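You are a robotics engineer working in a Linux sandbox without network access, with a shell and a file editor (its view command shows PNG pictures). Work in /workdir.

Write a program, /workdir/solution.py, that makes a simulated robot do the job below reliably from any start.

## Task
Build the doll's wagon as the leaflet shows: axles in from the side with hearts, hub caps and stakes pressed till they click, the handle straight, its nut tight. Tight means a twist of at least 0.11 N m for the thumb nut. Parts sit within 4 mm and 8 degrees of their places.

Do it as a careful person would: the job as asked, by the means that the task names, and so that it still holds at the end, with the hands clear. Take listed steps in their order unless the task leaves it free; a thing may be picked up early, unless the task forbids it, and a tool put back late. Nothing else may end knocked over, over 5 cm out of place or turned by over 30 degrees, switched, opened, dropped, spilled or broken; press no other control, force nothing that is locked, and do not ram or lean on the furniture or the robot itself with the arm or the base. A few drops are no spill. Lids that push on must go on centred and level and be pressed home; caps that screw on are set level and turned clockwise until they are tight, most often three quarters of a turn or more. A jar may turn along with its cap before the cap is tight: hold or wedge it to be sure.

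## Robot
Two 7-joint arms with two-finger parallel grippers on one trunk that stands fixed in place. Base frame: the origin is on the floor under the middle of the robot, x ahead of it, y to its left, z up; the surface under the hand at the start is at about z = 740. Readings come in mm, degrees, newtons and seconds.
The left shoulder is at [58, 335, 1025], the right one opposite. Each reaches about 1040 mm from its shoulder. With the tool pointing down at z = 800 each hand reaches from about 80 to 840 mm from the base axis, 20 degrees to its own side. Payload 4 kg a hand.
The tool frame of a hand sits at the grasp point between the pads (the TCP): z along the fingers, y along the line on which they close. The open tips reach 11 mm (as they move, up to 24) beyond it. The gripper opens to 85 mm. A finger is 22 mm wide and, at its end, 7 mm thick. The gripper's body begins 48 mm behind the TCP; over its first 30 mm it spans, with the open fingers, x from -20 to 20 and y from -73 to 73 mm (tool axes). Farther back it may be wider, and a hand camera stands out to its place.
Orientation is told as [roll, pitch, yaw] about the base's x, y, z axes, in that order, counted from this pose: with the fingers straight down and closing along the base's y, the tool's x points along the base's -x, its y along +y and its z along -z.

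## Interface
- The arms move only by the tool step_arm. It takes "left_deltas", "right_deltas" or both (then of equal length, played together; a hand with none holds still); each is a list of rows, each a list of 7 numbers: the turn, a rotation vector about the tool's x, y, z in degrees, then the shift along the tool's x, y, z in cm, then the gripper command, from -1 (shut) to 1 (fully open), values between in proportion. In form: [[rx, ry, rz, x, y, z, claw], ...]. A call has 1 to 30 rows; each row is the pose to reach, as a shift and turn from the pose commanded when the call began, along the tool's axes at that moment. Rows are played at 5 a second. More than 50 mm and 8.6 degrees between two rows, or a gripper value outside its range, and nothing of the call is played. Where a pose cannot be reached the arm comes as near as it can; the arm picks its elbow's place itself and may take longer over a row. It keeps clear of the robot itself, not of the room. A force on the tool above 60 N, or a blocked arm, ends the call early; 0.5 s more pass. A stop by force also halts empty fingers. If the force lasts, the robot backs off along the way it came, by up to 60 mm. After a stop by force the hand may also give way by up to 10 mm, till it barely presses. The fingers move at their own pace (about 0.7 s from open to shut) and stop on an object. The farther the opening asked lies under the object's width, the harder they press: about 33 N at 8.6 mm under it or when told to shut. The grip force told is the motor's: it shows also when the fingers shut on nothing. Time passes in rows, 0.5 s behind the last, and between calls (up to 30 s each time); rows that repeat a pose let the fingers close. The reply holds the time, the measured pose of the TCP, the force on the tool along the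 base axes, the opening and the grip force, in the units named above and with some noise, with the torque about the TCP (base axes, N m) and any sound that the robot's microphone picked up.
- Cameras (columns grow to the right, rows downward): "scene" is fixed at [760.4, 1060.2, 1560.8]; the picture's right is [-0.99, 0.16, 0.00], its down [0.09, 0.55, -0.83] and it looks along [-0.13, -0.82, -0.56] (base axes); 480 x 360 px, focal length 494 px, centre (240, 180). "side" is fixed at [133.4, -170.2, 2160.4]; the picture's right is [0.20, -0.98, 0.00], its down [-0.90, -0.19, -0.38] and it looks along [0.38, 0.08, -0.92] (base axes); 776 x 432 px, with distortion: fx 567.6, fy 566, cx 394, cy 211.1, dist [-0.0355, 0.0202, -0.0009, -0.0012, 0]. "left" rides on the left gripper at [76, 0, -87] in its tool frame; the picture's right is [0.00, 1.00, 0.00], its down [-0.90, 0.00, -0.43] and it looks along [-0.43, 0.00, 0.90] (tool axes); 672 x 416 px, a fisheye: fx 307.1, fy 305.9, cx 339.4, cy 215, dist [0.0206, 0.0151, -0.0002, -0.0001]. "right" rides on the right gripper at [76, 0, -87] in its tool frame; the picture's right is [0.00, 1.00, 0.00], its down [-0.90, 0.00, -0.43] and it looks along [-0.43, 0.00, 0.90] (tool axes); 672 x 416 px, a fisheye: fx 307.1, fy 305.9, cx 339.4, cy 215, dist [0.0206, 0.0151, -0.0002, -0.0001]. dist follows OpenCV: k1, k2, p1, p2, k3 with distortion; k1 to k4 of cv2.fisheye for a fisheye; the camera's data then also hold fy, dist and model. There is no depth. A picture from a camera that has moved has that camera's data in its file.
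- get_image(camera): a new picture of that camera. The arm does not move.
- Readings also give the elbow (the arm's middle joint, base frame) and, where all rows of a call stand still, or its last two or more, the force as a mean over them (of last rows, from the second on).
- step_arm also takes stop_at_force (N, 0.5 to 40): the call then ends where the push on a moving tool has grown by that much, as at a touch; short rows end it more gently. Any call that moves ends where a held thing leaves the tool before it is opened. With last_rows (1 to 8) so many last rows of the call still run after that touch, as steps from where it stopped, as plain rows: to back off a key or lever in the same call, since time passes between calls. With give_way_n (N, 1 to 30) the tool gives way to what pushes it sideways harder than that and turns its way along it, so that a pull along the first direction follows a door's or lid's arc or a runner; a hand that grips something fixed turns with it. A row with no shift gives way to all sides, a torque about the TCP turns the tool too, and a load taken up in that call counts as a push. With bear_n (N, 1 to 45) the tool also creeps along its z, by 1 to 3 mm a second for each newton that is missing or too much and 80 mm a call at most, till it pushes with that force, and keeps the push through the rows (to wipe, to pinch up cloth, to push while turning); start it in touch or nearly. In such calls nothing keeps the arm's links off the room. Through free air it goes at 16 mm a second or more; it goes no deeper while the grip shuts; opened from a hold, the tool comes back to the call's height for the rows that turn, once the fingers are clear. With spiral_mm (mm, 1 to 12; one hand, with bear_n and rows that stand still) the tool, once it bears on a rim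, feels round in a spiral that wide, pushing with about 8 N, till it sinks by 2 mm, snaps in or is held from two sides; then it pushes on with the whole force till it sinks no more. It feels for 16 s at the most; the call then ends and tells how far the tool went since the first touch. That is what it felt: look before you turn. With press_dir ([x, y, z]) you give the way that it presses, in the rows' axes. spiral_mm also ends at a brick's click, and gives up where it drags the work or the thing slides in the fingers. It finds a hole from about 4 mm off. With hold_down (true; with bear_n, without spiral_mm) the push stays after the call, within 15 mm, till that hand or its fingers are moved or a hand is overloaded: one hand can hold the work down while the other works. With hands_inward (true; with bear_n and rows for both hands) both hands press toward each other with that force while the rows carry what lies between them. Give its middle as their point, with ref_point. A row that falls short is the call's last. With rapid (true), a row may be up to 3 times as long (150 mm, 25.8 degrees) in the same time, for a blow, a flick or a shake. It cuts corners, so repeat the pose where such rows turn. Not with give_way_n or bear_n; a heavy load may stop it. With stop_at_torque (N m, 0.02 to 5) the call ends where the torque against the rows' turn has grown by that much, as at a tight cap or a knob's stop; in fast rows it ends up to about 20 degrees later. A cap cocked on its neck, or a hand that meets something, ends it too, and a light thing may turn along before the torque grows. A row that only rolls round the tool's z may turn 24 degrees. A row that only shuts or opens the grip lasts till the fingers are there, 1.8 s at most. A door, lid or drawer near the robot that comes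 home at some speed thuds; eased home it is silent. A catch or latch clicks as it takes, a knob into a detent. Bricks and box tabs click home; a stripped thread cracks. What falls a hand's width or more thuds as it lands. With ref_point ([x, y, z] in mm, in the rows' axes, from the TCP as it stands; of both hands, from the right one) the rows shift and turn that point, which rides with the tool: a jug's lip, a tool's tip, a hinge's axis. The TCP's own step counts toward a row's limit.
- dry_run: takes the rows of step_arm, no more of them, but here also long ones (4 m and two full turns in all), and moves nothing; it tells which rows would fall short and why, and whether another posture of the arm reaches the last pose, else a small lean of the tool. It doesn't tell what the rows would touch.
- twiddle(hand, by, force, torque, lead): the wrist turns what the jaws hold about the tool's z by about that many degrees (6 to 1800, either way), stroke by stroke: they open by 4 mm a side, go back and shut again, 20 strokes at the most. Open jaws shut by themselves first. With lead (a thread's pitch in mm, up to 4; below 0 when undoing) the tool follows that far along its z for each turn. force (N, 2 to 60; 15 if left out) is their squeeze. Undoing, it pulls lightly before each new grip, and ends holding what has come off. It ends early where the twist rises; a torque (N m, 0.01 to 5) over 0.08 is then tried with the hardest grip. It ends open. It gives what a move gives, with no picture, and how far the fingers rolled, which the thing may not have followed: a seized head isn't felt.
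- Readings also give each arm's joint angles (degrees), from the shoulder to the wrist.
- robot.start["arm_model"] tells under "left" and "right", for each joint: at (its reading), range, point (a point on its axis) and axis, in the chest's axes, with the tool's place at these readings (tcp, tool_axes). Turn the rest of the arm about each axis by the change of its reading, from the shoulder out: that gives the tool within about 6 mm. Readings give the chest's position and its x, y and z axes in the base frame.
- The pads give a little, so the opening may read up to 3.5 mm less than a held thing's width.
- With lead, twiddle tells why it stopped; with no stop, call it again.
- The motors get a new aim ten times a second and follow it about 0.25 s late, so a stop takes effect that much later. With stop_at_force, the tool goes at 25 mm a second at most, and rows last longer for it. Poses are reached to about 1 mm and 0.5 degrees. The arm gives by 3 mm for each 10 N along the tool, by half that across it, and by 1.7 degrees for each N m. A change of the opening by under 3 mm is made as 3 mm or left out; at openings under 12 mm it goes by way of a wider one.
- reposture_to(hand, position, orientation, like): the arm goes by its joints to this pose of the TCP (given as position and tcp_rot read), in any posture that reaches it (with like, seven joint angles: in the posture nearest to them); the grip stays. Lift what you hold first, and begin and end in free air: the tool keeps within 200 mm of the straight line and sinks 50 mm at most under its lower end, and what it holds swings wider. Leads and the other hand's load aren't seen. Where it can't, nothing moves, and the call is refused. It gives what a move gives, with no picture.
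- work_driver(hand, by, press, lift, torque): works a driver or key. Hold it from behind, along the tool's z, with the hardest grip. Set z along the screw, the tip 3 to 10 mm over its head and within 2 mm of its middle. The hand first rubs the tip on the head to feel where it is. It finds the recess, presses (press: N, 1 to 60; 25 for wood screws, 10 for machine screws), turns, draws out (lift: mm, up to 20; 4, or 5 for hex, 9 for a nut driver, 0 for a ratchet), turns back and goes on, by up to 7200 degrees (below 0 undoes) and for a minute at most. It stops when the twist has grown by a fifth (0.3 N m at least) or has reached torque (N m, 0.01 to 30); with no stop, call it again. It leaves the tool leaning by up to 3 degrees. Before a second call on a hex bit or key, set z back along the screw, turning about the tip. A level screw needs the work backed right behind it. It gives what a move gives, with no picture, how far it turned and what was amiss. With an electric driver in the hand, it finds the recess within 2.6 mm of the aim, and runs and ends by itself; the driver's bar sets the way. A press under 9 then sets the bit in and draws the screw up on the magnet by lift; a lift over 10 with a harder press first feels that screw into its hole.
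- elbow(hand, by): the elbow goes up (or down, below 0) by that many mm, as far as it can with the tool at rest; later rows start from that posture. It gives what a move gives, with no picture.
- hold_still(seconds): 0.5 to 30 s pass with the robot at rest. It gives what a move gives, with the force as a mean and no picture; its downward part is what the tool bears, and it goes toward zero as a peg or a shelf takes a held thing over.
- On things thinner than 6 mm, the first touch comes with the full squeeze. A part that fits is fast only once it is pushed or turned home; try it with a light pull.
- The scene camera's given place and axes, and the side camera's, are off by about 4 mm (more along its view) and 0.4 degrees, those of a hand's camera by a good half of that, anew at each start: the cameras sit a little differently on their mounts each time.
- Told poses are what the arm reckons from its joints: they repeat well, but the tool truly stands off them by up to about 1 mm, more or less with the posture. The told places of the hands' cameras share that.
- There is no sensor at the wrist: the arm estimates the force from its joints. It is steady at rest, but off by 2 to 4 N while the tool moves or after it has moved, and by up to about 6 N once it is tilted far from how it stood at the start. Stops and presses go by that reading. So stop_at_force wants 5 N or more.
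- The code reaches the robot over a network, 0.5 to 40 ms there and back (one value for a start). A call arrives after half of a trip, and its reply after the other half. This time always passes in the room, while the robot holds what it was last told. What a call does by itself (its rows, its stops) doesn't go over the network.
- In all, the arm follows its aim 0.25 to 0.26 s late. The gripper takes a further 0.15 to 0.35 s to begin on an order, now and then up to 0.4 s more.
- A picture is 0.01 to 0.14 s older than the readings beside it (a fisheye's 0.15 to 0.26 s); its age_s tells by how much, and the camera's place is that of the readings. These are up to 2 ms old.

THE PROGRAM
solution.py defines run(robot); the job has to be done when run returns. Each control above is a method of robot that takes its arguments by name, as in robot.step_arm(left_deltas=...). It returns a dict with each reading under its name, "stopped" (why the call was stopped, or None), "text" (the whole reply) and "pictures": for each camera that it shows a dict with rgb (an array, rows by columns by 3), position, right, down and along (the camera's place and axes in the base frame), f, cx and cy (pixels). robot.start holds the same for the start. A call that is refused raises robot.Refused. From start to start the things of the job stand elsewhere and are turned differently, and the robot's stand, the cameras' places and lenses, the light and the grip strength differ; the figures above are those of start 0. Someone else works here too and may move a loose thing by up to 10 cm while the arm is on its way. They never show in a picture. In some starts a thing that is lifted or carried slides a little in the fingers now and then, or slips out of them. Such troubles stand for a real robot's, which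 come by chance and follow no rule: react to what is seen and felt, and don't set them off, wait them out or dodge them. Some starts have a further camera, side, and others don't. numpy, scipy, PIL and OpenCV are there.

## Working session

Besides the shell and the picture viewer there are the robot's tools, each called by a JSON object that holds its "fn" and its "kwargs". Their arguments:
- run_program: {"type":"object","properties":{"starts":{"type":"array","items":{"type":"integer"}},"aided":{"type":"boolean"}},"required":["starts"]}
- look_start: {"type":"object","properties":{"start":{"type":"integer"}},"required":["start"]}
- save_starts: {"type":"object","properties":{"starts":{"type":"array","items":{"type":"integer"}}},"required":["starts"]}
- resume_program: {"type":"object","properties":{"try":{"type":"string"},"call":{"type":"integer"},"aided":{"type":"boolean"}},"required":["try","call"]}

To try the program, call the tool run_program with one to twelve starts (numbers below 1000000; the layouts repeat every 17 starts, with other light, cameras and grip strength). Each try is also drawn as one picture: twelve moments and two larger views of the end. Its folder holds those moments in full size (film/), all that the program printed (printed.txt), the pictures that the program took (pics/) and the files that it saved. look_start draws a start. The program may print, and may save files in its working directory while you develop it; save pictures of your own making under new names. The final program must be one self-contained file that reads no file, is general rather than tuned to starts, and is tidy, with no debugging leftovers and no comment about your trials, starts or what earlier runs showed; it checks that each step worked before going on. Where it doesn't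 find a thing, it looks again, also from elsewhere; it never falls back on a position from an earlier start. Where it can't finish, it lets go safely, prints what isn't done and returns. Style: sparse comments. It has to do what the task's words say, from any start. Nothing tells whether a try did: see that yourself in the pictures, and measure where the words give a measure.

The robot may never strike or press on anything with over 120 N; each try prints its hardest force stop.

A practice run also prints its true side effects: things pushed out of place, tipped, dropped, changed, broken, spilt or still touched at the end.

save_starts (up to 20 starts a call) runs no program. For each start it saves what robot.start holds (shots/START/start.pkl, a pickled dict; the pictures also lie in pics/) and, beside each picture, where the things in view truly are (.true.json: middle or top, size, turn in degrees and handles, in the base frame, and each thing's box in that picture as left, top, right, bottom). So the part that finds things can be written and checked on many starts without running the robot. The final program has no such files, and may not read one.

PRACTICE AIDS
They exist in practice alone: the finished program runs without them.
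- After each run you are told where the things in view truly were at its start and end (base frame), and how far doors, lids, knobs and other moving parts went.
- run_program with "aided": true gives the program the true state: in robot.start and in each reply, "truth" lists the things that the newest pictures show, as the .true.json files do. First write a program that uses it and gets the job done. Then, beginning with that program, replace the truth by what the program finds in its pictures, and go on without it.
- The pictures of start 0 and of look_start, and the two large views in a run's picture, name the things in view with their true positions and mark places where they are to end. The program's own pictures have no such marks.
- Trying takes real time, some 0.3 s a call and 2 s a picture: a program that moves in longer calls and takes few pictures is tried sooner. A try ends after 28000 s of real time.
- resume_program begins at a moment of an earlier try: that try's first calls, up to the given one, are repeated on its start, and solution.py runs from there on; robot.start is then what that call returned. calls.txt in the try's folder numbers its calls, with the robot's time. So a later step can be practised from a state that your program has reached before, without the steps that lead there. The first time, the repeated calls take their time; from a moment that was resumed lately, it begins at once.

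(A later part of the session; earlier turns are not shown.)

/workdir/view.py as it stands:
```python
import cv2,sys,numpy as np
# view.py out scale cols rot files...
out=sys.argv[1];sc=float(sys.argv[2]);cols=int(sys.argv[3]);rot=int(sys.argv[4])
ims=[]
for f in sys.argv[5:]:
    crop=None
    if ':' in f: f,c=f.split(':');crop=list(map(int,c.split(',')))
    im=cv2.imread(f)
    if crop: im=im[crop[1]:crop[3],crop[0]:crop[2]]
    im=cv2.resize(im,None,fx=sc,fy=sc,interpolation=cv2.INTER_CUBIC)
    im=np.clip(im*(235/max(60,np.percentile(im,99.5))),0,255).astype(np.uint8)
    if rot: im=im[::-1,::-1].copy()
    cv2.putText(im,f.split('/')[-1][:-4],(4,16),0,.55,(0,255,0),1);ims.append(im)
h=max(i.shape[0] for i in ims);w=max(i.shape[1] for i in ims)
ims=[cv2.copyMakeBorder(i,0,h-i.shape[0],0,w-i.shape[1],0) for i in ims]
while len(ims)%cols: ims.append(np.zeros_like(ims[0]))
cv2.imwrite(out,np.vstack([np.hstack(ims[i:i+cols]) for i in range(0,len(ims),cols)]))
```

{"fn": "run_program", "kwargs": {"starts": [2000,2001,2002,2003,2004,2005,2006,2007], "aided": false}}

```text
start 2000: the program ran to its end; ended at 2300 s after 1071 calls; force stops 0; side effects: none; picture: runs/046_start2000/film.png
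truly, at the start (base frame, mm): doll wagon body middle [582.0, -157.0, 768.0], turned 90.0 degrees; wagon axle middle [692.0, 185.0, 761.0], turned 168.0 degrees; wagon wheel middle [546.0, 224.0, 774.0], turned -99.0 degrees; wagon wheel middle [534.0, 145.0, 774.0], turned -99.0 degrees; wagon axle middle [735.0, 176.0, 761.0], turned 168.0 degrees; wagon wheel middle [601.0, 216.0, 774.0], turned -99.0 degrees; wagon wheel middle [589.0, 137.0, 774.0], turned -99.0 degrees; long side rail middle [870.0, -474.0, 745.0], turned -101.0 degrees; short end rail middle [691.0, -238.0, 745.0], turned -82.0 degrees; long side rail middle [548.0, -533.0, 745.0], turned -10.0 degrees; short end rail middle [729.0, -388.0, 745.0], turned -97.0 degrees; wagon handle middle [483.0, -398.0, 744.0], turned -11.0 degrees; hub cap middle [557.0, 38.0, 746.0], turned 33.0 degrees; hub cap middle [676.0, -127.0, 746.0], turned 39.0 degrees; corner stake middle [642.0, -404.0, 748.0], turned 158.0 degrees; corner stake middle [800.0, -403.0, 748.0], turned -55.0 degrees
truly, at the end (base frame, mm): doll wagon body middle [480.0, -111.0, 782.0], turned 90.0 degrees; wagon axle middle [483.0, -86.0, 767.0], turned 90.0 degrees; wagon wheel middle [545.0, -85.0, 768.0], turned -89.0 degrees; wagon wheel middle [547.0, -208.0, 768.0], turned -89.0 degrees; wagon axle middle [485.0, -209.0, 767.0], turned -89.0 degrees; wagon wheel middle [419.0, -210.0, 768.0], turned -89.0 degrees; wagon wheel middle [418.0, -86.0, 768.0], turned -89.0 degrees; long side rail middle [440.0, -146.0, 827.0], turned -90.0 degrees; short end rail middle [480.0, -60.0, 837.0], turned 0.0 degrees; long side rail middle [522.0, -147.0, 827.0], turned -89.0 degrees; short end rail middle [481.0, -233.0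, 837.0], turned 0.0 degrees; wagon handle middle [479.0, 37.0, 784.0], turned 92.0 degrees; hub cap middle [404.0, -86.0, 767.0], turned 90.0 degrees; hub cap middle [406.0, -210.0, 767.0], turned 91.0 degrees; corner stake middle [524.0, -233.0, 826.0], turned -90.0 degrees; corner stake middle [522.0, -59.0, 826.0], turned -46.0 degrees
left: [] 2276

start 2001: the program ran to its end; ended at 2491 s after 1162 calls; force stops 1, the hardest at 61 N; side effects: none; picture: runs/046_start2001/film.png
truly, at the start (base frame, mm): doll wagon body middle [655.0, -101.0, 768.0], turned 90.0 degrees; wagon axle middle [699.0, 207.0, 761.0], turned -179.0 degrees; wagon wheel middle [532.0, 195.0, 774.0], turned -73.0 degrees; wagon wheel middle [555.0, 119.0, 774.0], turned -73.0 degrees; wagon axle middle [743.0, 208.0, 761.0], turned -179.0 degrees; wagon wheel middle [585.0, 211.0, 774.0], turned -73.0 degrees; wagon wheel middle [609.0, 135.0, 774.0], turned -73.0 degrees; long side rail middle [645.0, -387.0, 745.0], turned 0.0 degrees; short end rail middle [541.0, -286.0, 745.0], turned -105.0 degrees; long side rail middle [767.0, -512.0, 745.0], turned -140.0 degrees; short end rail middle [597.0, -536.0, 745.0], turned 149.0 degrees; wagon handle middle [706.0, -332.0, 744.0], turned 5.0 degrees; hub cap middle [553.0, -103.0, 746.0], turned -32.0 degrees; hub cap middle [762.0, 43.0, 746.0], turned -166.0 degrees; corner stake middle [803.0, -25.0, 748.0], turned 74.0 degrees; corner stake middle [796.0, -277.0, 748.0], turned -28.0 degrees
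truly, at the end (base frame, mm): doll wagon body middle [461.0, -135.0, 782.0], turned 68.0 degrees; wagon axle middle [471.0, -112.0, 767.0], turned 68.0 degrees; wagon wheel middle [486.0, -250.0, 768.0], turned -111.0 degrees; wagon wheel middle [529.0, -135.0, 768.0], turned -112.0 degrees; wagon axle middle [427.0, -227.0, 767.0], turned 69.0 degrees; wagon wheel middle [366.0, -204.0, 768.0], turned 69.0 degrees; wagon wheel middle [410.0, -87.0, 768.0], turned 68.0 degrees; long side rail middle [487.0, -184.0, 827.0], turned 68.0 degrees; short end rail middle [480.0, -89.0, 837.0], turned -22.0 degrees; long side rail middle [409.0, -153.0, 827.0], turned 68.0 degrees; short end rail middle [415.0, -248.0, 837.0], turned 158.0 degrees; wagon handle middle [515.0, 2.0, 784.0], turned 69.0 degrees; hub cap middle [398.0, -82.0, 767.0], turned -112.0 degrees; hub cap middle [354.0, -199.0, 767.0], turned -111.0 degrees; corner stake middle [454.0, -265.0, 826.0], turned 83.0 degrees; corner stake middle [441.0, -72.0, 826.0], turned -95.0 degrees
front axle: the body is not where it was
front left stake: the fingers missed the stake
front rail: the short rail is not where it was
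left: [] 2470

start 2002: the program ran to its end; ended at 2460 s after 1170 calls; force stops 0; side effects: none; picture: runs/046_start2002/film.png
truly, at the start (base frame, mm): doll wagon body middle [605.0, -65.0, 768.0], turned 94.0 degrees; wagon axle middle [690.0, 294.0, 761.0], turned 172.0 degrees; wagon wheel middle [420.0, 200.0, 774.0], turned -57.0 degrees; wagon wheel middle [464.0, 133.0, 774.0], turned -57.0 degrees; wagon axle middle [734.0, 288.0, 761.0], turned 172.0 degrees; wagon wheel middle [467.0, 230.0, 774.0], turned -57.0 degrees; wagon wheel middle [511.0, 163.0, 774.0], turned -57.0 degrees; long side rail middle [446.0, -196.0, 745.0], turned 96.0 degrees; short end rail middle [712.0, -293.0, 745.0], turned -115.0 degrees; long side rail middle [458.0, -421.0, 745.0], turned 135.0 degrees; short end rail middle [852.0, -316.0, 745.0], turned -169.0 degrees; wagon handle middle [555.0, -269.0, 744.0], turned -16.0 degrees; hub cap middle [698.0, -85.0, 746.0], turned 112.0 degrees; hub cap middle [742.0, 53.0, 746.0], turned -69.0 degrees; corner stake middle [668.0, -313.0, 748.0], turned 145.0 degrees; corner stake middle [488.0, -54.0, 748.0], turned -93.0 degrees
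truly, at the end (base frame, mm): doll wagon body middle [510.0, -110.0, 782.0], turned 79.0 degrees; wagon axle middle [516.0, -86.0, 767.0], turned 79.0 degrees; wagon wheel middle [556.0, -219.0, 768.0], turned 79.0 degrees; wagon axle middle [495.0, -207.0, 767.0], turned -101.0 degrees; wagon wheel middle [452.0, -73.0, 768.0], turned -101.0 degrees; wagon wheel middle [577.0, -98.0, 768.0], turned 79.0 degrees; long side rail middle [545.0, -153.0, 827.0], turned -101.0 degrees; short end rail middle [487.0, -230.0, 837.0], turned 169.0 degrees; long side rail middle [463.0, -136.0, 827.0], turned -101.0 degrees; short end rail middle [520.0, -61.0, 837.0], turned 169.0 degrees; wagon handle middle [539.0, 34.0, 784.0], turned 80.0 degrees; hub cap middle [417.0, -191.0, 767.0], turned 79.0 degrees; hub cap middle [439.0, -70.0, 767.0], turned 79.0 degrees; corner stake middle [479.0, -52.0, 826.0], turned -131.0 degrees; corner stake middle [528.0, -239.0, 826.0], turned 4.0 degrees; corner stake middle [445.0, -223.0, 826.0], turned -41.0 degrees
front axle: something slipped from the left hand
left: [] 2436

start 2003: the program ran to its end; ended at 2513 s after 1232 calls; force stops 0; side effects: none; picture: runs/046_start2003/film.png
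truly, at the start (base frame, mm): doll wagon body middle [658.0, -16.0, 768.0], turned 88.0 degrees; wagon axle middle [619.0, 274.0, 761.0], turned -171.0 degrees; wagon wheel middle [455.0, 236.0, 774.0], turned -76.0 degrees; wagon wheel middle [474.0, 159.0, 774.0], turned -76.0 degrees; wagon axle middle [663.0, 280.0, 761.0], turned -171.0 degrees; wagon wheel middle [509.0, 249.0, 774.0], turned -76.0 degrees; wagon wheel middle [528.0, 172.0, 774.0], turned -76.0 degrees; long side rail middle [548.0, -257.0, 745.0], turned -2.0 degrees; short end rail middle [753.0, -341.0, 745.0], turned -6.0 degrees; long side rail middle [532.0, -412.0, 745.0], turned -13.0 degrees; short end rail middle [870.0, -335.0, 745.0], turned -106.0 degrees; wagon handle middle [463.0, -96.0, 744.0], turned 1.0 degrees; hub cap middle [714.0, 166.0, 746.0], turned 80.0 degrees; hub cap middle [708.0, -209.0, 746.0], turned 166.0 degrees; corner stake middle [830.0, 316.0, 748.0], turned 176.0 degrees; corner stake middle [850.0, 275.0, 748.0], turned -9.0 degrees
truly, at the end (base frame, mm): doll wagon body middle [488.0, -118.0, 782.0], turned 79.0 degrees; wagon axle middle [494.0, -94.0, 767.0], turned 79.0 degrees; wagon wheel middle [408.0, -203.0, 768.0], turned -101.0 degrees; wagon wheel middle [431.0, -81.0, 768.0], turned -101.0 degrees; wagon axle middle [471.0, -216.0, 767.0], turned -101.0 degrees; wagon wheel middle [555.0, -106.0, 768.0], turned 79.0 degrees; wagon wheel middle [532.0, -228.0, 768.0], turned 79.0 degrees; long side rail middle [521.0, -162.0, 827.0], turned -101.0 degrees; short end rail middle [464.0, -239.0, 837.0], turned -12.0 degrees; long side rail middle [441.0, -145.0, 827.0], turned 79.0 degrees; short end rail middle [498.0, -69.0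, 837.0], turned -11.0 degrees; wagon handle middle [516.0, 26.0, 784.0], turned 80.0 degrees; hub cap middle [417.0, -79.0, 767.0], turned -101.0 degrees; hub cap middle [393.0, -200.0, 767.0], turned -101.0 degrees; corner stake middle [423.0, -231.0, 826.0], turned 74.0 degrees; corner stake middle [539.0, -77.0, 826.0], turned 98.0 degrees
front right stake: the fingers missed the stake
handle: something slipped from the left hand
left: [] 2486

start 2004: the program ran to its end; ended at 2637 s after 1377 calls; force stops 0; side effects: none; picture: runs/046_start2004/film.png
truly, at the start (base frame, mm): doll wagon body middle [643.0, 60.0, 768.0], turned 95.0 degrees; wagon axle middle [659.0, 331.0, 761.0], turned -178.0 degrees; wagon wheel middle [528.0, 437.0, 774.0], turned -107.0 degrees; wagon wheel middle [505.0, 361.0, 774.0], turned -107.0 degrees; wagon axle middle [703.0, 332.0, 761.0], turned -178.0 degrees; wagon wheel middle [582.0, 421.0, 774.0], turned -107.0 degrees; wagon wheel middle [559.0, 345.0, 774.0], turned -107.0 degrees; long side rail middle [865.0, -311.0, 745.0], turned -137.0 degrees; short end rail middle [670.0, -183.0, 745.0], turned -167.0 degrees; long side rail middle [450.0, -42.0, 745.0], turned -25.0 degrees; short end rail middle [473.0, -216.0, 745.0], turned 32.0 degrees; wagon handle middle [450.0, 163.0, 744.0], turned 132.0 degrees; hub cap middle [751.0, 222.0, 746.0], turned -136.0 degrees; hub cap middle [563.0, 249.0, 746.0], turned -100.0 degrees; corner stake middle [480.0, -9.0, 748.0], turned -153.0 degrees; corner stake middle [577.0, 231.0, 748.0], turned -84.0 degrees
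truly, at the end (base frame, mm): doll wagon body middle [485.0, -116.0, 782.0], turned 79.0 degrees; wagon axle middle [491.0, -92.0, 767.0], turned 80.0 degrees; wagon wheel middle [532.0, -225.0, 768.0], turned -101.0 degrees; wagon wheel middle [429.0, -80.0, 768.0], turned -100.0 degrees; wagon axle middle [471.0, -213.0, 767.0], turned 79.0 degrees; wagon wheel middle [407.0, -201.0, 768.0], turned -101.0 degrees; wagon wheel middle [553.0, -103.0, 768.0], turned 79.0 degrees; long side rail middle [438.0, -143.0, 827.0], turned -101.0 degrees; short end rail middle [463.0, -236.0, 837.0], turned 169.0 degrees; long side rail middle [520.0, -158.0, 827.0], turned -101.0 degrees; short end rail middle [495.0, -65.0, 837.0], turned -11.0 degrees; wagon handle middle [512.0, 29.0, 784.0], turned 81.0 degrees; hub cap middle [413.0, -77.0, 767.0], turned -101.0 degrees; hub cap middle [393.0, -199.0, 767.0], turned 79.0 degrees; corner stake middle [422.0, -229.0, 826.0], turned -41.0 degrees; corner stake middle [504.0, -245.0, 826.0], turned -72.0 degrees
front axle: something slipped from the right hand
left: [] 2609

start 2005: the program ran to its end; ended at 2483 s after 1155 calls; force stops 0; side effects: none; picture: runs/046_start2005/film.png
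truly, at the start (base frame, mm): doll wagon body middle [621.0, -39.0, 768.0], turned 99.0 degrees; wagon axle middle [644.0, 296.0, 761.0], turned -179.0 degrees; wagon wheel middle [504.0, 309.0, 774.0], turned -122.0 degrees; wagon wheel middle [461.0, 241.0, 774.0], turned -122.0 degrees; wagon axle middle [688.0, 296.0, 761.0], turned -179.0 degrees; wagon wheel middle [551.0, 280.0, 774.0], turned -122.0 degrees; wagon wheel middle [509.0, 212.0, 774.0], turned -122.0 degrees; long side rail middle [627.0, -352.0, 745.0], turned 0.0 degrees; short end rail middle [741.0, -255.0, 745.0], turned -101.0 degrees; long side rail middle [550.0, -477.0, 745.0], turned -51.0 degrees; short end rail middle [744.0, -492.0, 745.0], turned -82.0 degrees; wagon handle middle [503.0, -267.0, 744.0], turned 8.0 degrees; hub cap middle [817.0, 360.0, 746.0], turned -169.0 degrees; hub cap middle [463.0, -19.0, 746.0], turned 96.0 degrees; corner stake middle [480.0, -59.0, 748.0], turned 85.0 degrees; corner stake middle [526.0, -300.0, 748.0], turned -154.0 degrees
truly, at the end (base frame, mm): doll wagon body middle [508.0, -106.0, 782.0], turned 79.0 degrees; wagon axle middle [493.0, -202.0, 767.0], turned -101.0 degrees; wagon wheel middle [575.0, -94.0, 768.0], turned -102.0 degrees; wagon wheel middle [429.0, -190.0, 768.0], turned -101.0 degrees; wagon axle middle [514.0, -81.0, 767.0], turned 79.0 degrees; wagon wheel middle [451.0, -68.0, 768.0], turned -102.0 degrees; wagon wheel middle [554.0, -215.0, 768.0], turned 79.0 degrees; long side rail middle [541.0, -149.0, 827.0], turned 79.0 degrees; short end rail middle [484.0, -226.0, 837.0], turned -11.0 degrees; long side rail middle [461.0, -133.0, 827.0], turned -101.0 degrees; short end rail middle [519.0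, -55.0, 837.0], turned 169.0 degrees; wagon handle middle [535.0, 38.0, 784.0], turned 80.0 degrees; hub cap middle [415.0, -187.0, 767.0], turned 79.0 degrees; hub cap middle [437.0, -65.0, 767.0], turned -100.0 degrees; corner stake middle [526.0, -235.0, 826.0], turned -115.0 degrees; corner stake middle [443.0, -219.0, 826.0], turned 95.0 degrees
front axle: something slipped from the left hand
left: [] 2458

start 2006: the program ran to its end; ended at 403 s after 202 calls; force stops 0; side effects: wg bed is still touched; picture: runs/046_start2006/film.png
truly, at the start (base frame, mm): doll wagon body middle [614.0, -65.0, 768.0], turned 93.0 degrees; wagon axle middle [657.0, 260.0, 761.0], turned -174.0 degrees; wagon wheel middle [468.0, 244.0, 774.0], turned -74.0 degrees; wagon wheel middle [491.0, 168.0, 774.0], turned -74.0 degrees; wagon axle middle [701.0, 264.0, 761.0], turned -174.0 degrees; wagon wheel middle [522.0, 260.0, 774.0], turned -74.0 degrees; wagon wheel middle [544.0, 183.0, 774.0], turned -74.0 degrees; long side rail middle [481.0, -10.0, 745.0], turned 82.0 degrees; short end rail middle [764.0, -351.0, 745.0], turned 170.0 degrees; long side rail middle [535.0, -422.0, 745.0], turned 41.0 degrees; short end rail middle [796.0, -465.0, 745.0], turned 66.0 degrees; wagon handle middle [627.0, -285.0, 744.0], turned -21.0 degrees; hub cap middle [792.0, 281.0, 746.0], turned -40.0 degrees; hub cap middle [789.0, 204.0, 746.0], turned 96.0 degrees; corner stake middle [659.0, 120.0, 748.0], turned -23.0 degrees; corner stake middle [495.0, -133.0, 748.0], turned -82.0 degrees
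truly, at the end (base frame, mm): doll wagon body middle [577.0, -17.0, 768.0], turned 97.0 degrees; wagon axle middle [657.0, 260.0, 761.0], turned -174.0 degrees; wagon wheel middle [468.0, 244.0, 774.0], turned -74.0 degrees; wagon wheel middle [491.0, 168.0, 774.0], turned -74.0 degrees; wagon axle middle [701.0, 264.0, 761.0], turned -174.0 degrees; wagon wheel middle [522.0, 260.0, 774.0], turned -74.0 degrees; wagon wheel middle [544.0, 183.0, 774.0], turned -74.0 degrees; long side rail middle [481.0, -10.0, 745.0], turned 82.0 degrees; short end rail middle [764.0, -351.0, 745.0], turned 170.0 degrees; long side rail middle [535.0, -422.0, 745.0], turned 41.0 degrees; short end rail middle [796.0, -465.0, 745.0], turned 66.0 degrees; wagon handle middle [627.0, -285.0, 744.0], turned -21.0 degrees; hub cap middle [792.0, 281.0, 746.0], turned -40.0 degrees; hub cap middle [789.0, 204.0, 746.0], turned 96.0 degrees; corner stake middle [659.0, 120.0, 748.0], turned -23.0 degrees; corner stake middle [330.0, -8.0, 748.0], turned -2.0 degrees
front axle: the stake is not where it was
front axle: the stake is not where it was
front axle: the fingers met something at the long rail
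front axle: the fingers met something at the long rail
front axle: the fingers met something at the long rail
front axle: the fingers met something at the long rail
front axle: the fingers met something at the long rail
halt troubles 403

start 2007: the program ran to its end; ended at 2591 s after 1382 calls; force stops 0; side effects: none; picture: runs/046_start2007/film.png
truly, at the start (base frame, mm): doll wagon body middle [597.0, 20.0, 768.0], turned 89.0 degrees; wagon axle middle [670.0, 280.0, 761.0], turned 145.0 degrees; wagon wheel middle [490.0, 409.0, 774.0], turned -79.0 degrees; wagon wheel middle [506.0, 331.0, 774.0], turned -79.0 degrees; wagon axle middle [706.0, 255.0, 761.0], turned 145.0 degrees; wagon wheel middle [545.0, 420.0, 774.0], turned -79.0 degrees; wagon wheel middle [560.0, 342.0, 774.0], turned -79.0 degrees; long side rail middle [583.0, -206.0, 745.0], turned -164.0 degrees; short end rail middle [755.0, -287.0, 745.0], turned -91.0 degrees; long side rail middle [637.0, -397.0, 745.0], turned 87.0 degrees; short end rail middle [476.0, -309.0, 745.0], turned -179.0 degrees; wagon handle middle [870.0, -280.0, 744.0], turned 64.0 degrees; hub cap middle [805.0, 355.0, 746.0], turned -117.0 degrees; hub cap middle [691.0, -6.0, 746.0], turned -49.0 degrees; corner stake middle [674.0, -160.0, 748.0], turned -121.0 degrees; corner stake middle [698.0, -251.0, 748.0], turned 141.0 degrees
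truly, at the end (base frame, mm): doll wagon body middle [509.0, -97.0, 782.0], turned 79.0 degrees; wagon axle middle [493.0, -194.0, 767.0], turned -101.0 degrees; wagon wheel middle [430.0, -182.0, 768.0], turned -101.0 degrees; wagon wheel middle [555.0, -206.0, 768.0], turned -101.0 degrees; wagon axle middle [515.0, -72.0, 767.0], turned 79.0 degrees; wagon wheel middle [576.0, -84.0, 768.0], turned 79.0 degrees; wagon wheel middle [451.0, -60.0, 768.0], turned -101.0 degrees; long side rail middle [462.0, -124.0, 827.0], turned -101.0 degrees; short end rail middle [486.0, -217.0, 837.0], turned -11.0 degrees; long side rail middle [543.0, -139.0, 827.0], turned -101.0 degrees; short end rail middle [518.0, -47.0, 837.0], turned 169.0 degrees; wagon handle middle [537.0, 48.0, 784.0], turned 80.0 degrees; hub cap middle [437.0, -57.0, 767.0], turned -101.0 degrees; hub cap middle [416.0, -180.0, 767.0], turned 79.0 degrees; corner stake middle [528.0, -225.0, 826.0], turned 125.0 degrees; corner stake middle [477.0, -39.0, 826.0], turned -53.0 degrees
left: [] 2566
```

```bash
cd /workdir; H=60 W=170 ./tr 046_start2006 0 210; ./lg 046_start2001 'above 60|blocked|overload|60 N' 250
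```

```text
61 fit#1 recognise long rail ok moved [ 0.3 -0.6 -0. ] at [ 534.6 -421.6 745. ] 
61 fit#2 recognise long rail ok moved [ 0.1 0. -0. ] at [480.9 -9.8 745. ] 
61 fit#3 recognise short rail ok moved [ 0.6 -0.8 -0. ] at [ 764. -350.4 745. ] 
61 fit#4 recognise short rail ok moved [ 1.2 -1.2 -0. ] at [ 796.5 -464.7 745. ] 
61 fit#5 recognise handle ok moved [ 0.1 -0.4 -0. ] at [ 627.2 -285.2 744.5] 
61 fit#6 recognise stake ok moved [ 67.4 128.5 -16.5] at [682.4 28.8 747.5] 
61 fit#7 recognise stake ok moved [-120.8 -33.6 -16.5] at [ 494.2 -133.3 747.5] 
61 fit#8 recognise stake ok moved [ 43.6 220.7 -16.5] at [658.7 121. 747.5] 
61 fit#9 recognise stake ok moved [148.5 245.8 -16.4] at [763.6 146.1 747.6] 
61 STEP front axle
61 > take right stake [ 494.2 -133.3 747.5] slant 83 at [-20.3 0. -12.7] open 31 pen 0.2
69 fit#10 reach stake on - q=0.51 FAIL moved [ 0.9 -1.5 -0. ] [-0. -0. -7.1] 
69 TROUBLE the stake is not where it was take:1280 reach:1261
69 > tidy_up
69 > locate stake [ 494.2 -133.3 747.5]
80 fit#13 recognise stake ok moved [ 0.5 -0. 0. ] at [ 494.7 -133.4 747.5] 
80 STEP front axle
80 > take right stake [ 494.7 -133.4 747.5] slant 83 at [-20.3 0. -12.7] open 31 pen 0.2
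84 fit#14 reach stake on - q=0.51 FAIL moved [ 0.3 -1.5 0. ] [-0. -0. -8.1] 
84 TROUBLE the stake is not where it was take:1280 reach:1261
84 > tidy_up
84 > locate stake [ 494.7 -133.4 747.5]
94 fit#17 recognise stake ok moved [-0.1 -0.1 -0. ] at [ 494.6 -133.4 747.5] 
94 STEP front axle
94 > take left stake [ 494.6 -133.4 747.5] slant 113 at [-21.6 0. -30.2] open 24 pen 0.5
100 fit#18 reach stake on - q=0.86 ok moved [-0.3 0.1 0. ] [-0. 0. -1.1] 
105 > set_down left stake [ 494. -133.2 807.5]
113 fit#19 set_down stake on - q=0.86 ok moved [ 0.9 -0.3 0. ] [-0. -0. 0.1] 
113 > take right long rail [481.3 -10. 745. ] slant 165 at [25.9 0. 28. ] open 36 pen 0.5
120 fit#20 reach long rail on - q=1.00 ok moved [ 0.2 -0.1 -0. ] [ 0. -0. 0.] 
123 step_ r 7 [490.2 26.1 810.2] w 36.4 F [-0.2 0.7 -0.2] f12   row 4 FORCE
123 TROUBLE the fingers met something at the long rail take:1280 reach:1269
123 > tidy_up
124 > locate long rail [481.5 -10.1 745. ]
134 fit#21 recognise long rail ok moved [-0.4 0. -0. ] at [481. -10.1 745. ] 
134 STEP front axle
134 > take right long rail [481. -10.1 745. ] slant 165 at [ 0.9 0. 28. ] open 36 pen 0.2
138 fit#22 reach long rail on - q=1.00 ok moved [ 0.3 -0.1 -0. ] [ 0. -0. -0.] 
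141 step_ r 7 [482.4 -5.9 782.6] w 36.0 F [0.2 0.7 1.1] f12   row 7 FORCE
141 TROUBLE the fingers met something at the long rail take:1280 reach:1269
141 > tidy_up
142 > locate long rail [481.3 -10.2 745. ]
152 fit#23 recognise long rail ok moved [-0.2 -0. -0. ] at [481.1 -10.2 745. ] 
152 STEP front axle
152 > take left long rail [481.1 -10.2 745. ] slant 165 at [ 0.9 0. 28. ] open 36 pen 0.2
159 fit#24 reach long rail on - q=0.97 ok moved [ 0.1 0. -0. ] [ 0. -0. -0.1] 
162 step_ l 7 [481.6 -6.2 782.1] w 36.0 F [-3.2 -1.1 1.8] f12   row 7 FORCE
162 TROUBLE the fingers met something at the long rail take:1280 reach:1269
162 > tidy_up
163 > locate long rail [481.2 -10.1 745. ]
175 fit#25 recognise long rail ok moved [-0.2 0.2 -0. ] at [481.1 -10. 745. ] 
175 STEP front axle
175 > take right long rail [481.1 -10. 745. ] slant 180 at [25. 0. 25.9] open 36 pen 0.2
179 fit#26 reach long rail on - q=1.00 ok moved [ 0.3 -0. -0. ] [ 0. -0. 0.1] 
182 step_ r 7 [484.6 15.4 780.4] w 36.4 F [0.2 0.2 0.8] f12   row 7 FORCE
182 TROUBLE the fingers met something at the long rail take:1280 reach:1269
182 > tidy_up
183 > locate long rail [481.4 -10. 745. ]
193 fit#27 recognise long rail ok moved [-0.2 0.1 -0. ] at [481.2 -9.9 745. ] 
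193 STEP front axle
```

View /workdir/runs/046_start2006/film.png

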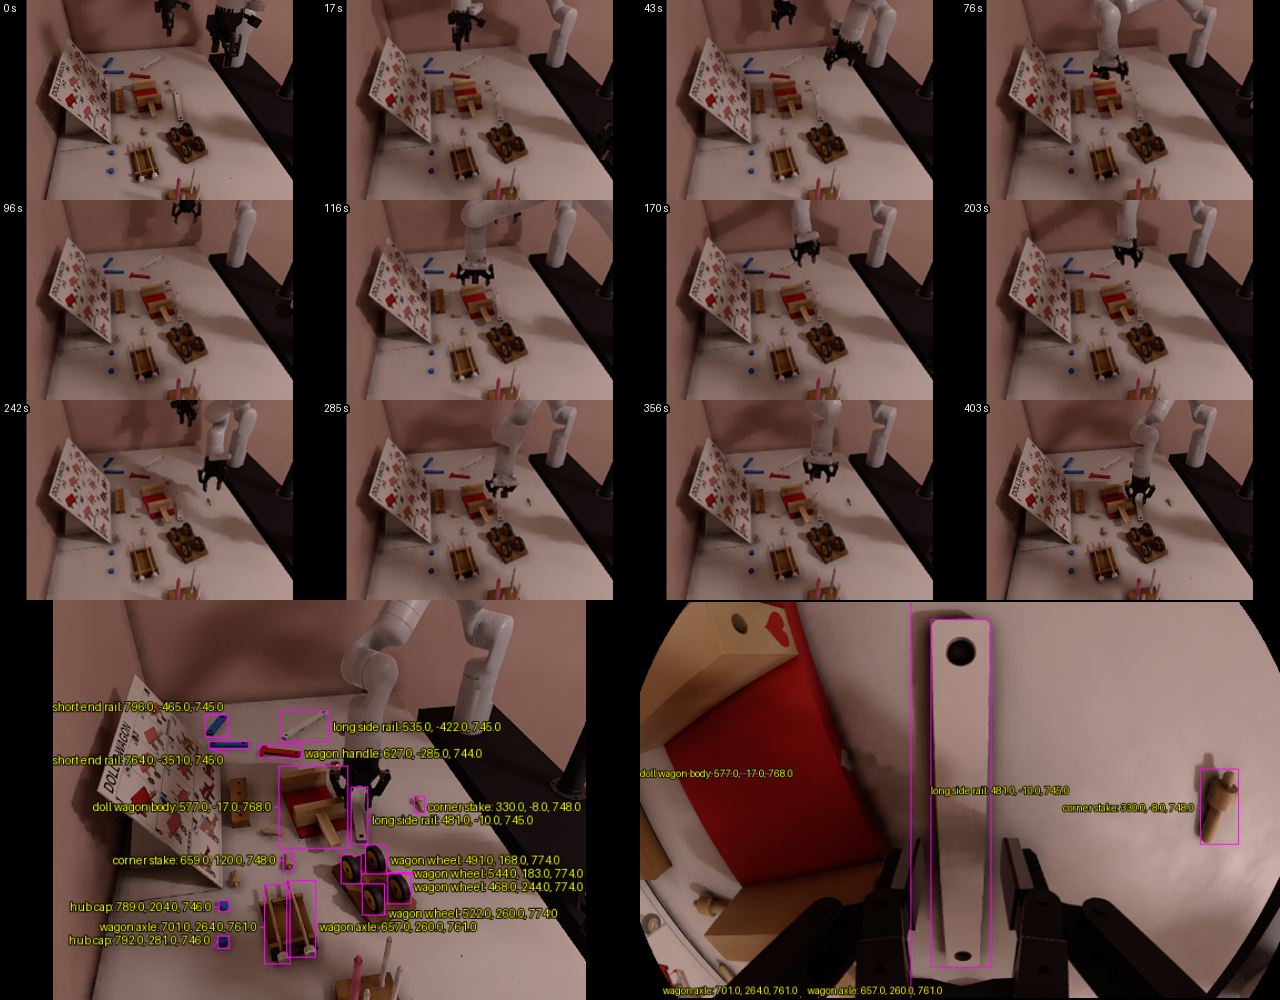

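```bash
cd /workdir && python3 view.py v/a.png 0.6 2 0 runs/046_start2006/fits/010_0.jpg runs/046_start2006/fits/018_0.jpg; grep -n -i 'force' runs/046_start2001/log.txt | grep -v 'changed by as much' | grep -v "stop_at_force': [0-9]*}  *$" | cut -c1-330 | head -5; H=30 W=170 ./tr 046_start2001 55 125
```

```text
776:[785 1535s]     step_ r 5 [ 377.3 -238.7  873.1] w 0.0 F [-1.4 -1.5  7.5] q [  34   18   23  124  -11   39 -114]  {'stops so far': '1, the hardest at 61 N', 'stopped in row 4 (right hand)': 'the force on the tool passed its limit at 61 N (the readings are from after the stop); the commanded pose is now the measured one'} sto
821:[823 1611s]     step_ r 7 [ 644.2 -385.4  766.4] w 36.0 F [ 0.7 -0.7  0.1] q [-7 54 -3 75  3 51  4] {'stop_at_force': 12} {'stops so far': '1, the hardest at 61 N'} 
840:[842 1658s]     step_ r 25 [ 484.9 -188.9  848.2] w 22.1 F [-1.1  0.4  0.6] q [ 17  32  -2 103   1  45  50] {'stop_at_force': 5} {'stops so far': '1, the hardest at 61 N'} 
858:[860 1686s]     step_ r 7 [ 765.  -510.5  768.2] w 36.0 F [-0.5 -0.9 -0.3] q [ -16   68   11   43  -26   64 -109] {'stop_at_force': 12} {'stops so far': '1, the hardest at 61 N'} 
884:[886 1761s]     step_ r 24 [ 407.3 -157.3  850.1] w 22.1 F [-0.5  0.5  2.6] q [ 28  34  -8 102  15  58  24] {'stop_at_force': 5} {'stops so far': '1, the hardest at 61 N'} 
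61 fit#1 recognise long rail ok moved [-0.2 1.4 -0. ] at [ 644.4 -385.5 745. ] 
61 fit#2 recognise long rail ok moved [ 0.2 1.5 -0. ] at [ 765.8 -509.8 745. ] 
61 fit#3 recognise short rail ok moved [ 0.4 2.4 -0. ] at [ 596.7 -534.4 745. ] 
61 fit#4 recognise short rail FAIL moved [0. 0. 0.] at [ 536.6 -299.7 745. ] 
61 fit#5 recognise handle ok moved [-0.5 1.4 -0. ] at [ 705.6 -331. 744.5] 
61 fit#6 recognise stake ok moved [ 84. -79.7 -16.5] at [ 738.4 -216.4 747.5] 
61 fit#7 recognise stake ok moved [147.6 111.8 -16.5] at [802. -24.9 747.5] 
61 fit#8 recognise stake ok propped moved [-109.2 -121.9 -6.4] at [ 545.2 -258.6 757.6] 
61 fit#9 recognise stake ok moved [ 139.8 -138.8 -15.3] at [ 794.2 -275.5 748.7] 
61 STEP front axle
61 > take right cap [ 552.9 -103.3 746.4] slant 0 at [ -0. -0. -25.8] open 32 pen 0.0
68 fit#10 reach cap on - q=0.94 ok moved [-0.3 0.7 -0. ] [-0. 0. -1.5] 
73 > set_down right cap [ 553.1 -102.8 806.1]
84 fit#11 set_down cap on - q=1.00 ok moved [-0.3 0.7 -0. ] [ 0. -0. 1.9] 
84 > take right body [ 654.3 -100.7 767.9] slant 0 at [-62. 0. -50.2] open 42 pen 0.0
90 fit#12 reach body on - q=0.02 FAIL moved [-5.1 -7.7 0. ] [-0. 0. -0.1] 
90 TROUBLE the body is not where it was take:1280 reach:1261
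90 > tidy_up
90 > locate body [ 654.3 -100.7 767.9]
97 fit#13 recognise body ok moved [24.4 89.6 -0. ] at [678.7 -11.2 767.9] 
105 fit#14 recognise body ok moved [-0. 0.3 0. ] at [678.7 -10.9 767.9] 
105 STEP front axle
105 > take right body [678.7 -10.9 767.9] slant 0 at [-62. 0. -50.2] open 42 pen 0.0
110 fit#15 reach body on - q=0.77 ok moved [-0.3 -0.2 0. ] [-0. 0. -0.2] 
115 > set_down right body [678.4 -11.5 828.2]
124 fit#16 set_down body on - q=0.83 ok moved [-0.4 0.1 0. ] [ 0. 0. -0.2] 
```

View /workdir/v/a.png

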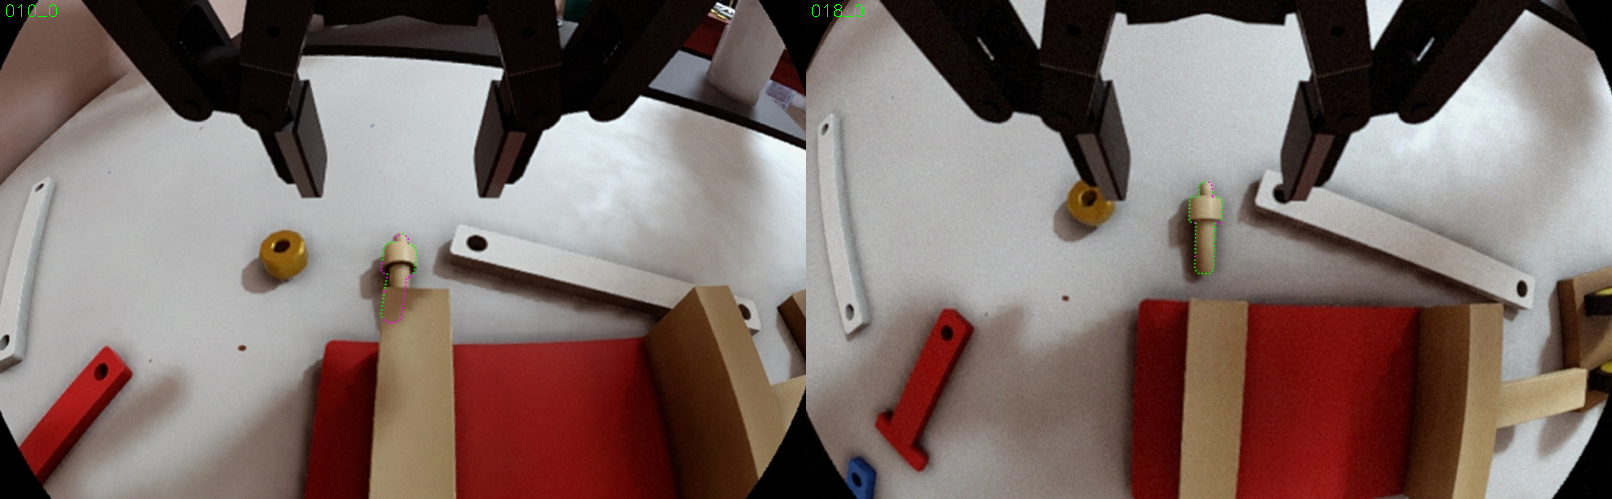

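```bash
cd /workdir && ./lg 046_start2001 . 150 | sed -e "s/{'stops so far[^}]*}//" | awk '{n=substr($1,2)+0} n>=770 && n<=800'; grep -h '^\[7[789][0-9] ' runs/046_start2001/log.txt | grep -E 'step_ r|repos' | cut -c1-130
```

```text
[770 1512s] step_ l 5 [437.8 -78. 873.4] w 0.0 F [-2. 2.9 30.5] 
[771 1513s] step_ l 5 [438.1 -78.4 873.1] w 0.0 F [-2.7 3.2 33.2] 
[772 1515s] step_ l 5 [438.5 -78.6 873.1] w 0.0 F [-2.5 3.7 36.5] 
[773 1516s] step_ l 5 [438.9 -78.7 873.1] w 0.0 F [-3.1 4.3 39.4] 
[774 1519s] step_ l 9 [435.9 -75.7 873.4] w 0.0 F [0.7 0.1 6.8] {'heard': 'snap'} 
[774 1519s] > press 
[775 1520s] step_ r 5 [ 373.4 -238.8 872.7] w 0.0 F [-1.5 -2.7 15. ] 
[776 1522s] step_ r 5 [ 373.7 -238.6 872.6] w 0.0 F [-2.7 -3. 20.1] 
[777 1523s] step_ r 5 [ 373.8 -238.8 872.4] w 0.0 F [-2.4 -2.8 24.7] 
[778 1525s] step_ r 5 [ 374.2 -238.8 872.3] w 0.0 F [-3.4 -2.7 29.6] 
[779 1526s] step_ r 5 [ 374.5 -238.8 872.3] w 0.0 F [-4.2 -3. 34.2] 
[780 1528s] step_ r 5 [ 374.7 -238.6 872.2] w 0.0 F [-4.1 -4. 38.9] 
[781 1529s] step_ r 5 [ 375.3 -238.5 872.2] w 0.0 F [-4.8 -4.3 43.8] 
[782 1531s] step_ r 5 [ 375.7 -238.4 872.1] w 0.0 F [-6. -4.4 48.7] 
[783 1532s] step_ r 5 [ 375.8 -238. 871.7] w 0.0 F [-5.6 -5.1 53.4] 
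[784 1534s] step_ r 5 [ 376. -238.3 871.6] w 0.0 F [-6.4 -4.1 57.9] 
[785 1535s] step_ r 5 [ 377.3 -238.7 873.1] w 0.0 F [-1.4 -1.5 7.5] {'stops so far': '1, the hardest at 61 N', 'stopped in row 4 (right hand)': 'the f
[786 1536s] step_ r 5 [ 375.9 -238.2 872.6] w 0.0 F [ 2.3 -1.5 15.5]  
[787 1539s] step_ l 9 [437.3 -75. 888.5] w 0.0 F [ 0.2 -1. -2.6]  
[788 1540s] step_ l 6 [436.4 -74.6 936. ] w 0.0 F [ 0. 0. -2.3]  
[788 1540s] MARK 788 real 1050 cpu 93
[788 1540s] STEP pressing the right stakes
[789 1544s] step_ l 12 [499.4 274.4 988.7] w 0.0 F [ 1. -0.5 -1.7]  
[790 1546s] step_ l 12 [ 329.8 500.1 1002. ] w 0.0 F [ 3. -0.7 -2.2]  
[791 1550s] step_ r 17 [ 449.3 -135.9 958. ] w 0.0 F [ 0. -0.1 0.2]  
[793 1551s] fit#94 see_body body on - q=0.85 ok moved [ 2.9 -1.4 -0. ] [ 0. 0. -0.8] 
[793 1551s] fit#95 recognise body ok moved [ 0. -0. 0.] at [ 458.2 -140. 781.8] 
[793 1551s] fit#96 sits stake on body q=0.87 ok moved [-0.1 -0.1 0. ] [-0.2 -0.6 -0.1] 
[793 1551s] fit#97 sits stake on body q=0.94 ok moved [ 0.1 -0.1 -0.3] [ 0.7 1.1 -0.1] 
[794 1554s] step_ l 3 [ 330.2 500. 1001.9] w 0.0 F [ 2.6 -0.5 -2.3]  
[795 1557s] step_ r 11 [ 368.5 -360.7 999.1] w 0.0 F [ 0.4 0.4 -0.7]  
[796 1560s] step_ l 13 [549.6 272.4 987. ] w 0.0 F [ 0.8 0.7 -1. ]  
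[797 1563s] step_ l 13 [ 515.1 -108.1 911. ] w 0.0 F [ 1.1 0.1 -1.1]  
[798 1564s] step_ r 3 [ 368.8 -360.4 999.1] w 0.0 F [ 0.8 0.1 -0.8]  
[799 1568s] step_ r 14 [ 451.7 -269.2 910.3] w 0.0 F [ 0.1 -0.6 -0.2]  
[800 1570s] step_ l 6 [ 516.1 -107.6 880.7] w 0.0 F [ 0.3 1.2 -0.9]  
[775 1520s]     step_ r 5 [ 373.4 -238.8  872.7] w 0.0 F [-1.5 -2.7 15. ] q [  35   18   23  124  -11   40 -115]   
[776 1522s]     step_ r 5 [ 373.7 -238.6  872.6] w 0.0 F [-2.7 -3.  20.1] q [  35   18   23  124  -11   40 -115]   
[777 1523s]     step_ r 5 [ 373.8 -238.8  872.4] w 0.0 F [-2.4 -2.8 24.7] q [  34   18   23  124  -11   39 -114]   
[778 1525s]     step_ r 5 [ 374.2 -238.8  872.3] w 0.0 F [-3.4 -2.7 29.6] q [  34   18   23  124  -11   39 -114]   
[779 1526s]     step_ r 5 [ 374.5 -238.8  872.3] w 0.0 F [-4.2 -3.  34.2] q [  34   18   23  124  -11   39 -114]   
[780 1528s]     step_ r 5 [ 374.7 -238.6  872.2] w 0.0 F [-4.1 -4.  38.9] q [  34   18   23  124  -11   39 -114]   
[781 1529s]     step_ r 5 [ 375.3 -238.5  872.2] w 0.0 F [-4.8 -4.3 43.8] q [  34   18   23  124  -11   39 -114]   
[782 1531s]     step_ r 5 [ 375.7 -238.4  872.1] w 0.0 F [-6.  -4.4 48.7] q [  34   18   23  124  -11   39 -114]   
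[783 1532s]     step_ r 5 [ 375.8 -238.   871.7] w 0.0 F [-5.6 -5.1 53.4] q [  34   18   23  124  -11   39 -114]   
[784 1534s]     step_ r 5 [ 376.  -238.3  871.6] w 0.0 F [-6.4 -4.1 57.9] q [  34   18   23  124  -12   39 -114]   
[785 1535s]     step_ r 5 [ 377.3 -238.7  873.1] w 0.0 F [-1.4 -1.5  7.5] q [  34   18   23  124  -11   39 -114]  {'stops so far':
[786 1536s]     step_ r 5 [ 375.9 -238.2  872.6] w 0.0 F [ 2.3 -1.5 15.5] q [  35   18   23  124  -11   39 -115]  {'stops so far':
[791 1550s]     step_ r 17 [ 449.3 -135.9  958. ] w 0.0 F [ 0.  -0.1  0.2] q [ 26  24   4  92  -5  67 -41]  {'stops so far': '1, t
[795 1557s]     step_ r 11 [ 368.5 -360.7  999.1] w 0.0 F [ 0.4  0.4 -0.7] q [  8   3  15 113  -1  64 -35]  {'stops so far': '1, t
[798 1564s]     step_ r 3 [ 368.8 -360.4  999.1] w 0.0 F [ 0.8  0.1 -0.8] q [  8   3  15 112  -1  64 -35]  {'stops so far': '1, th
[799 1568s]     step_ r 14 [ 451.7 -269.2  910.3] w 0.0 F [ 0.1 -0.6 -0.2] q [  24   22   20  108   -9   52 -111]  {'stops so far'
```

```bash
cd /workdir && for s in 2001 2002 2003 2004 2005 2007 2000; do echo == $s; ./lg 046_start$s 'TROUBLE|FAIL|SLID|> locate|> take' 999 | grep -B1 -A0 -E 'TROUBLE|FAIL|SLID|locate' | sed -e "s/\['.*'\([a-z_]*:[0-9]*\)', '\([a-z_]*:[0-9]*\)'\]/\1 \2/; s/^\[\([0-9]*\) [0-9]*s\]/\1/" | grep -v '^--' | cut -c1-140 | head -24; done
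```

```text
== 2001
61 fit#4 recognise short rail FAIL moved [0. 0. 0.] at [ 536.6 -299.7 745. ] 
84 > take right body [ 654.3 -100.7 767.9] slant 0 at [-62. 0. -50.2] open 42 pen 0.0
90 fit#12 reach body on - q=0.02 FAIL moved [-5.1 -7.7 0. ] [-0. 0. -0.1] 
90 TROUBLE the body is not where it was take:1280 reach:1261
90 > locate body [ 654.3 -100.7 767.9]
509 > take left body [ 452.2 -145.9 767.9] slant 60 at [168.5 0. -41.1] open 44 pen 0.0
532 > locate body [ 455.7 -141.2 781.8]
614 > take right stake [ 794.2 -275.5 748.7] slant 98 at [ 18.8 -0. -21.2] open 62 pen 0.9
626 TROUBLE the fingers missed the stake take:1280 reach:1274
627 > locate stake [ 793.7 -275. 748.7]
657 > take right stake [ 651.4 -237. 747.5] slant 45 at [ 20.5 0. -44.2] open 24 pen 0.0
682 fit#82 in_hand stake 2 SLID final [ 0.8 -0.3 0. ] q=0.83/0.89 gain 10 snug [ 0.7 -0.2 -0.3] slid [ 1.2 -0.3 -0.6] -1.0 was now 
924 > take right short rail [ 536.6 -299.7 745. ] slant 180 at [-0. -0. 25.9] open 36 pen 0.0
929 fit#114 reach short rail on - q=0.45 FAIL moved [-1.2 -1.6 0. ] [ 0. -0. -0.] 
929 TROUBLE the short rail is not where it was take:1280 reach:1261
929 > locate short rail [ 536.6 -299.7 745. ]
1040 > take right nut [ 626.2 -428. 747.1] slant 180 at [ 0. -0. 31.1] open 38 pen 0.0
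1073 fit#133 in_hand nut 2 SLID final [ 0.1 -0.1 -0.7] q=0.90/0.92 gain 10 snug [-0.2 -0.2 0.2] slid [-0.7 -0.3 0.4] -2.4 was now 
== 2002
61 > take left stake [487.9 -53.6 747.9] slant 110 at [ 20.3 -0. -12.6] open 31 pen 0.2
72 TROUBLE something slipped from the left hand travel:835 play:739
73 > locate stake [397.7 -54.4 792.8]
571 > take left body [ 506.3 -124.7 767.9] slant 60 at [168.5 0. -41.1] open 44 pen 0.0
595 > locate body [ 508. -117.9 781.8]
609 > take right stake [ 823.9 -380.4 748. ] slant 47 at [ 20.9 -0. -43.4] open 24 pen 0.1
633 fit#70 in_hand stake 2 SLID final [-4.2 -0.1 5.3] q=0.53/0.95 gain 57 snug [0.1 0.1 1.1] slid [-3.8 0. 5.6] -9.0 was now 
== 2003
118 > take left axle [619.2 273.5 761. ] slant 65 at [ 16.8 0. -91.6] open 20 pen 0.1
158 fit#19 in_hand axle 2 SLID final [-3.4 -0.4 6.9] q=0.81/0.86 gain 11 snug [-2. -0.6 2.3] slid [-3.3 -0.4 6.5] -4.6 was now 
552 > take left body [ 486.6 -124.1 767.9] slant 60 at [168.5 0. -41.1] open 44 pen 0.0
574 > locate body [ 487.9 -118.4 781.8]
722 > take left stake [850.7 274.4 749. ] slant 100 at [ 19.2 0.8 -20.1] open 62 pen 1.0
734 TROUBLE the fingers missed the stake take:1280 reach:1274
735 > locate stake [850.6 274.4 749. ]
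746 > take left stake [869. 280.4 747.5] slant 97 at [-19.2 -3.3 -21.3] open 62 pen 1.2
763 TROUBLE a move was refused: it found no way there; nothing moved _logged:2024 call:677
765 TROUBLE a move was refused: it found no way there; nothing moved _logged:2024 call:677
1035 > take left handle [290.1 -16.4 744.5] slant 165 at [ 3. 0. 28.] open 36 pen 0.4
1048 TROUBLE something slipped from the left hand travel:835 play:739
1049 > locate handle [296.9 -16.7 901.3]
== 2004
104 > take right long rail [450.6 -42.4 745. ] slant 165 at [-0.9 -0. 28. ] open 36 pen 0.2
117 TROUBLE something slipped from the right hand travel:835 play:739
117 > locate long rail [393.9 -14.6 796.8]
715 > take left body [ 486.8 -124.4 767.9] slant 60 at [168.5 0. -41.1] open 44 pen 0.0
739 > locate body [ 487. -117.1 781.8]
== 2005
61 > take left stake [479.4 -59.2 747.5] slant 98 at [-18.2 0. -12.4] open 31 pen 0.0
70 TROUBLE something slipped from the left hand lines:746 play:739
71 > locate stake [479. -59.6 804. ]
137 > take left axle [687.4 284.5 761. ] slant 65 at [ 16.8 -0. -91.6] open 20 pen 0.1
162 fit#20 in_hand axle 2 SLID final [-10.2 0.3 -4.6] q=0.74/0.87 gain 38 snug [-0.1 0.1 0.2] slid [-10.4 0.1 -4.3] 0.1 was now 
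218 > take left axle [643.4 283.8 761. ] slant 90 at [ 14.4 0. -90. ] open 20 pen 0.5
241 fit#30 in_hand axle 2 SLID final [-12.1 0.3 1.1] q=0.75/0.87 gain 49 snug [-0.2 0.2 0.9] slid [-12.1 0.3 1. ] -0.8 was now 
570 > take left body [ 506.8 -104.5 767.9] slant 60 at [168.5 0. -41.1] open 44 pen 0.0
593 > locate body [508.1 -97.9 781.8]
986 > take left handle [370.2 91.2 744.5] slant 155 at [ 4.1 0. 28.3] open 36 pen 0.6
1007 fit#120 in_hand handle 2 SLID final [-0.2 0.1 -0. ] q=0.66/0.69 gain 10 snug [-0.4 -0. -0. ] slid [-0.3 0.1 0.2] 2.4 was now 
1026 fit#121 see_body body on - q=0.36 FAIL moved [ 1.1 -0.3 -0. ] [ 0. -0. 0.4] 
== 2007
589 > take left body [ 507.2 -104.7 767.9] slant 60 at [168.5 0. -41.1] open 44 pen 0.0
614 > locate body [508.2 -98.3 781.8]
== 2000
480 > take left body [ 480.9 -124.1 767.9] slant 60 at [168.5 0. -41.1] open 44 pen 0.0
503 > locate body [ 481.1 -117.5 781.8]
```

```bash
cd /workdir && for s in 045_start5 045_start12 045_start14 044_start10; do echo $s; ./lg $s END | grep -E 'axle|wheel|cap|handle' | cut -d' ' -f4- | tr '\n' ';'; echo; done; ls start0/pics; cat start0/pics/000_side.true.json 2>/dev/null | head -c 600
```

```text
045_start5
hub cap [-62.2 75.5 -43. ] -180 90;hub cap [ 63.2 76.9 -43. ] 0 90;wagon axle [ 63.4 -2.4 -43. ] 0 90;wagon axle [-62. -3.8 -43. ] 0 90;wagon handle [183.9 1.8 -26. ] 2 0;wagon wheel [-61.9 62.2 -42. ] -180 90;wagon wheel [-62. -65.7 -42. ] 0 90;wagon wheel [ 62.5 63.3 -42. ] -180 90;wagon wheel [ 63.4 -64.3 -42. ] -180 90;
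045_start12
hub cap [-62.1 74.7 -43. ] 0 90;hub cap [ 61.9 77.3 -43. ] -180 90;wagon axle [-61.3 -4.8 -43. ] -180 90;wagon axle [ 62.4 -1.2 -43. ] -180 90;wagon handle [184.6 0.7 -26. ] 2 0;wagon wheel [-60.9 -67.2 -42. ] -180 90;wagon wheel [ 62.8 -63.6 -42. ] 0 90;wagon wheel [-61.9 60.8 -42. ] 0 90;wagon wheel [ 62.1 63.4 -42. ] 0 90;
045_start14
hub cap [ 63.2 75.9 -43. ] 0 90;hub cap [-60.9 77.3 -43. ] 179 90;wagon axle [ 61.8 -2.6 -43. ] 0 90;wagon axle [-62.1 -2.1 -43. ] 179 90;wagon handle [183.3 -0.4 -26. ] 0 0;wagon wheel [-61.4 63. -42. ] 179 90;wagon wheel [ 62.5 62.6 -42. ] -180 90;wagon wheel [ 61.8 -65.5 -42. ] -180 90;wagon wheel [-62.2 -65. -42. ] -1 90;
044_start10
hub cap [ 61.7 77.3 -43. ] 0 90;hub cap [-62.4 76.6 -43. ] -180 90;wagon axle [ 61.7 -1.1 -43. ] 0 90;wagon axle [-62.3 -2.8 -43. ] 0 90;wagon handle [182.7 -0. -26. ] 0 0;wagon wheel [ 61.5 -63.3 -42. ] 0 90;wagon wheel [-62.7 62.3 -42. ] -180 90;wagon wheel [-61.4 -64.8 -42. ] -180 90;wagon wheel [ 61.3 64. -42. ] -180 90;
000_left.json
000_left.png
000_right.json
000_right.png
000_scene.json
000_scene.png
000_side.json
000_side.png
```

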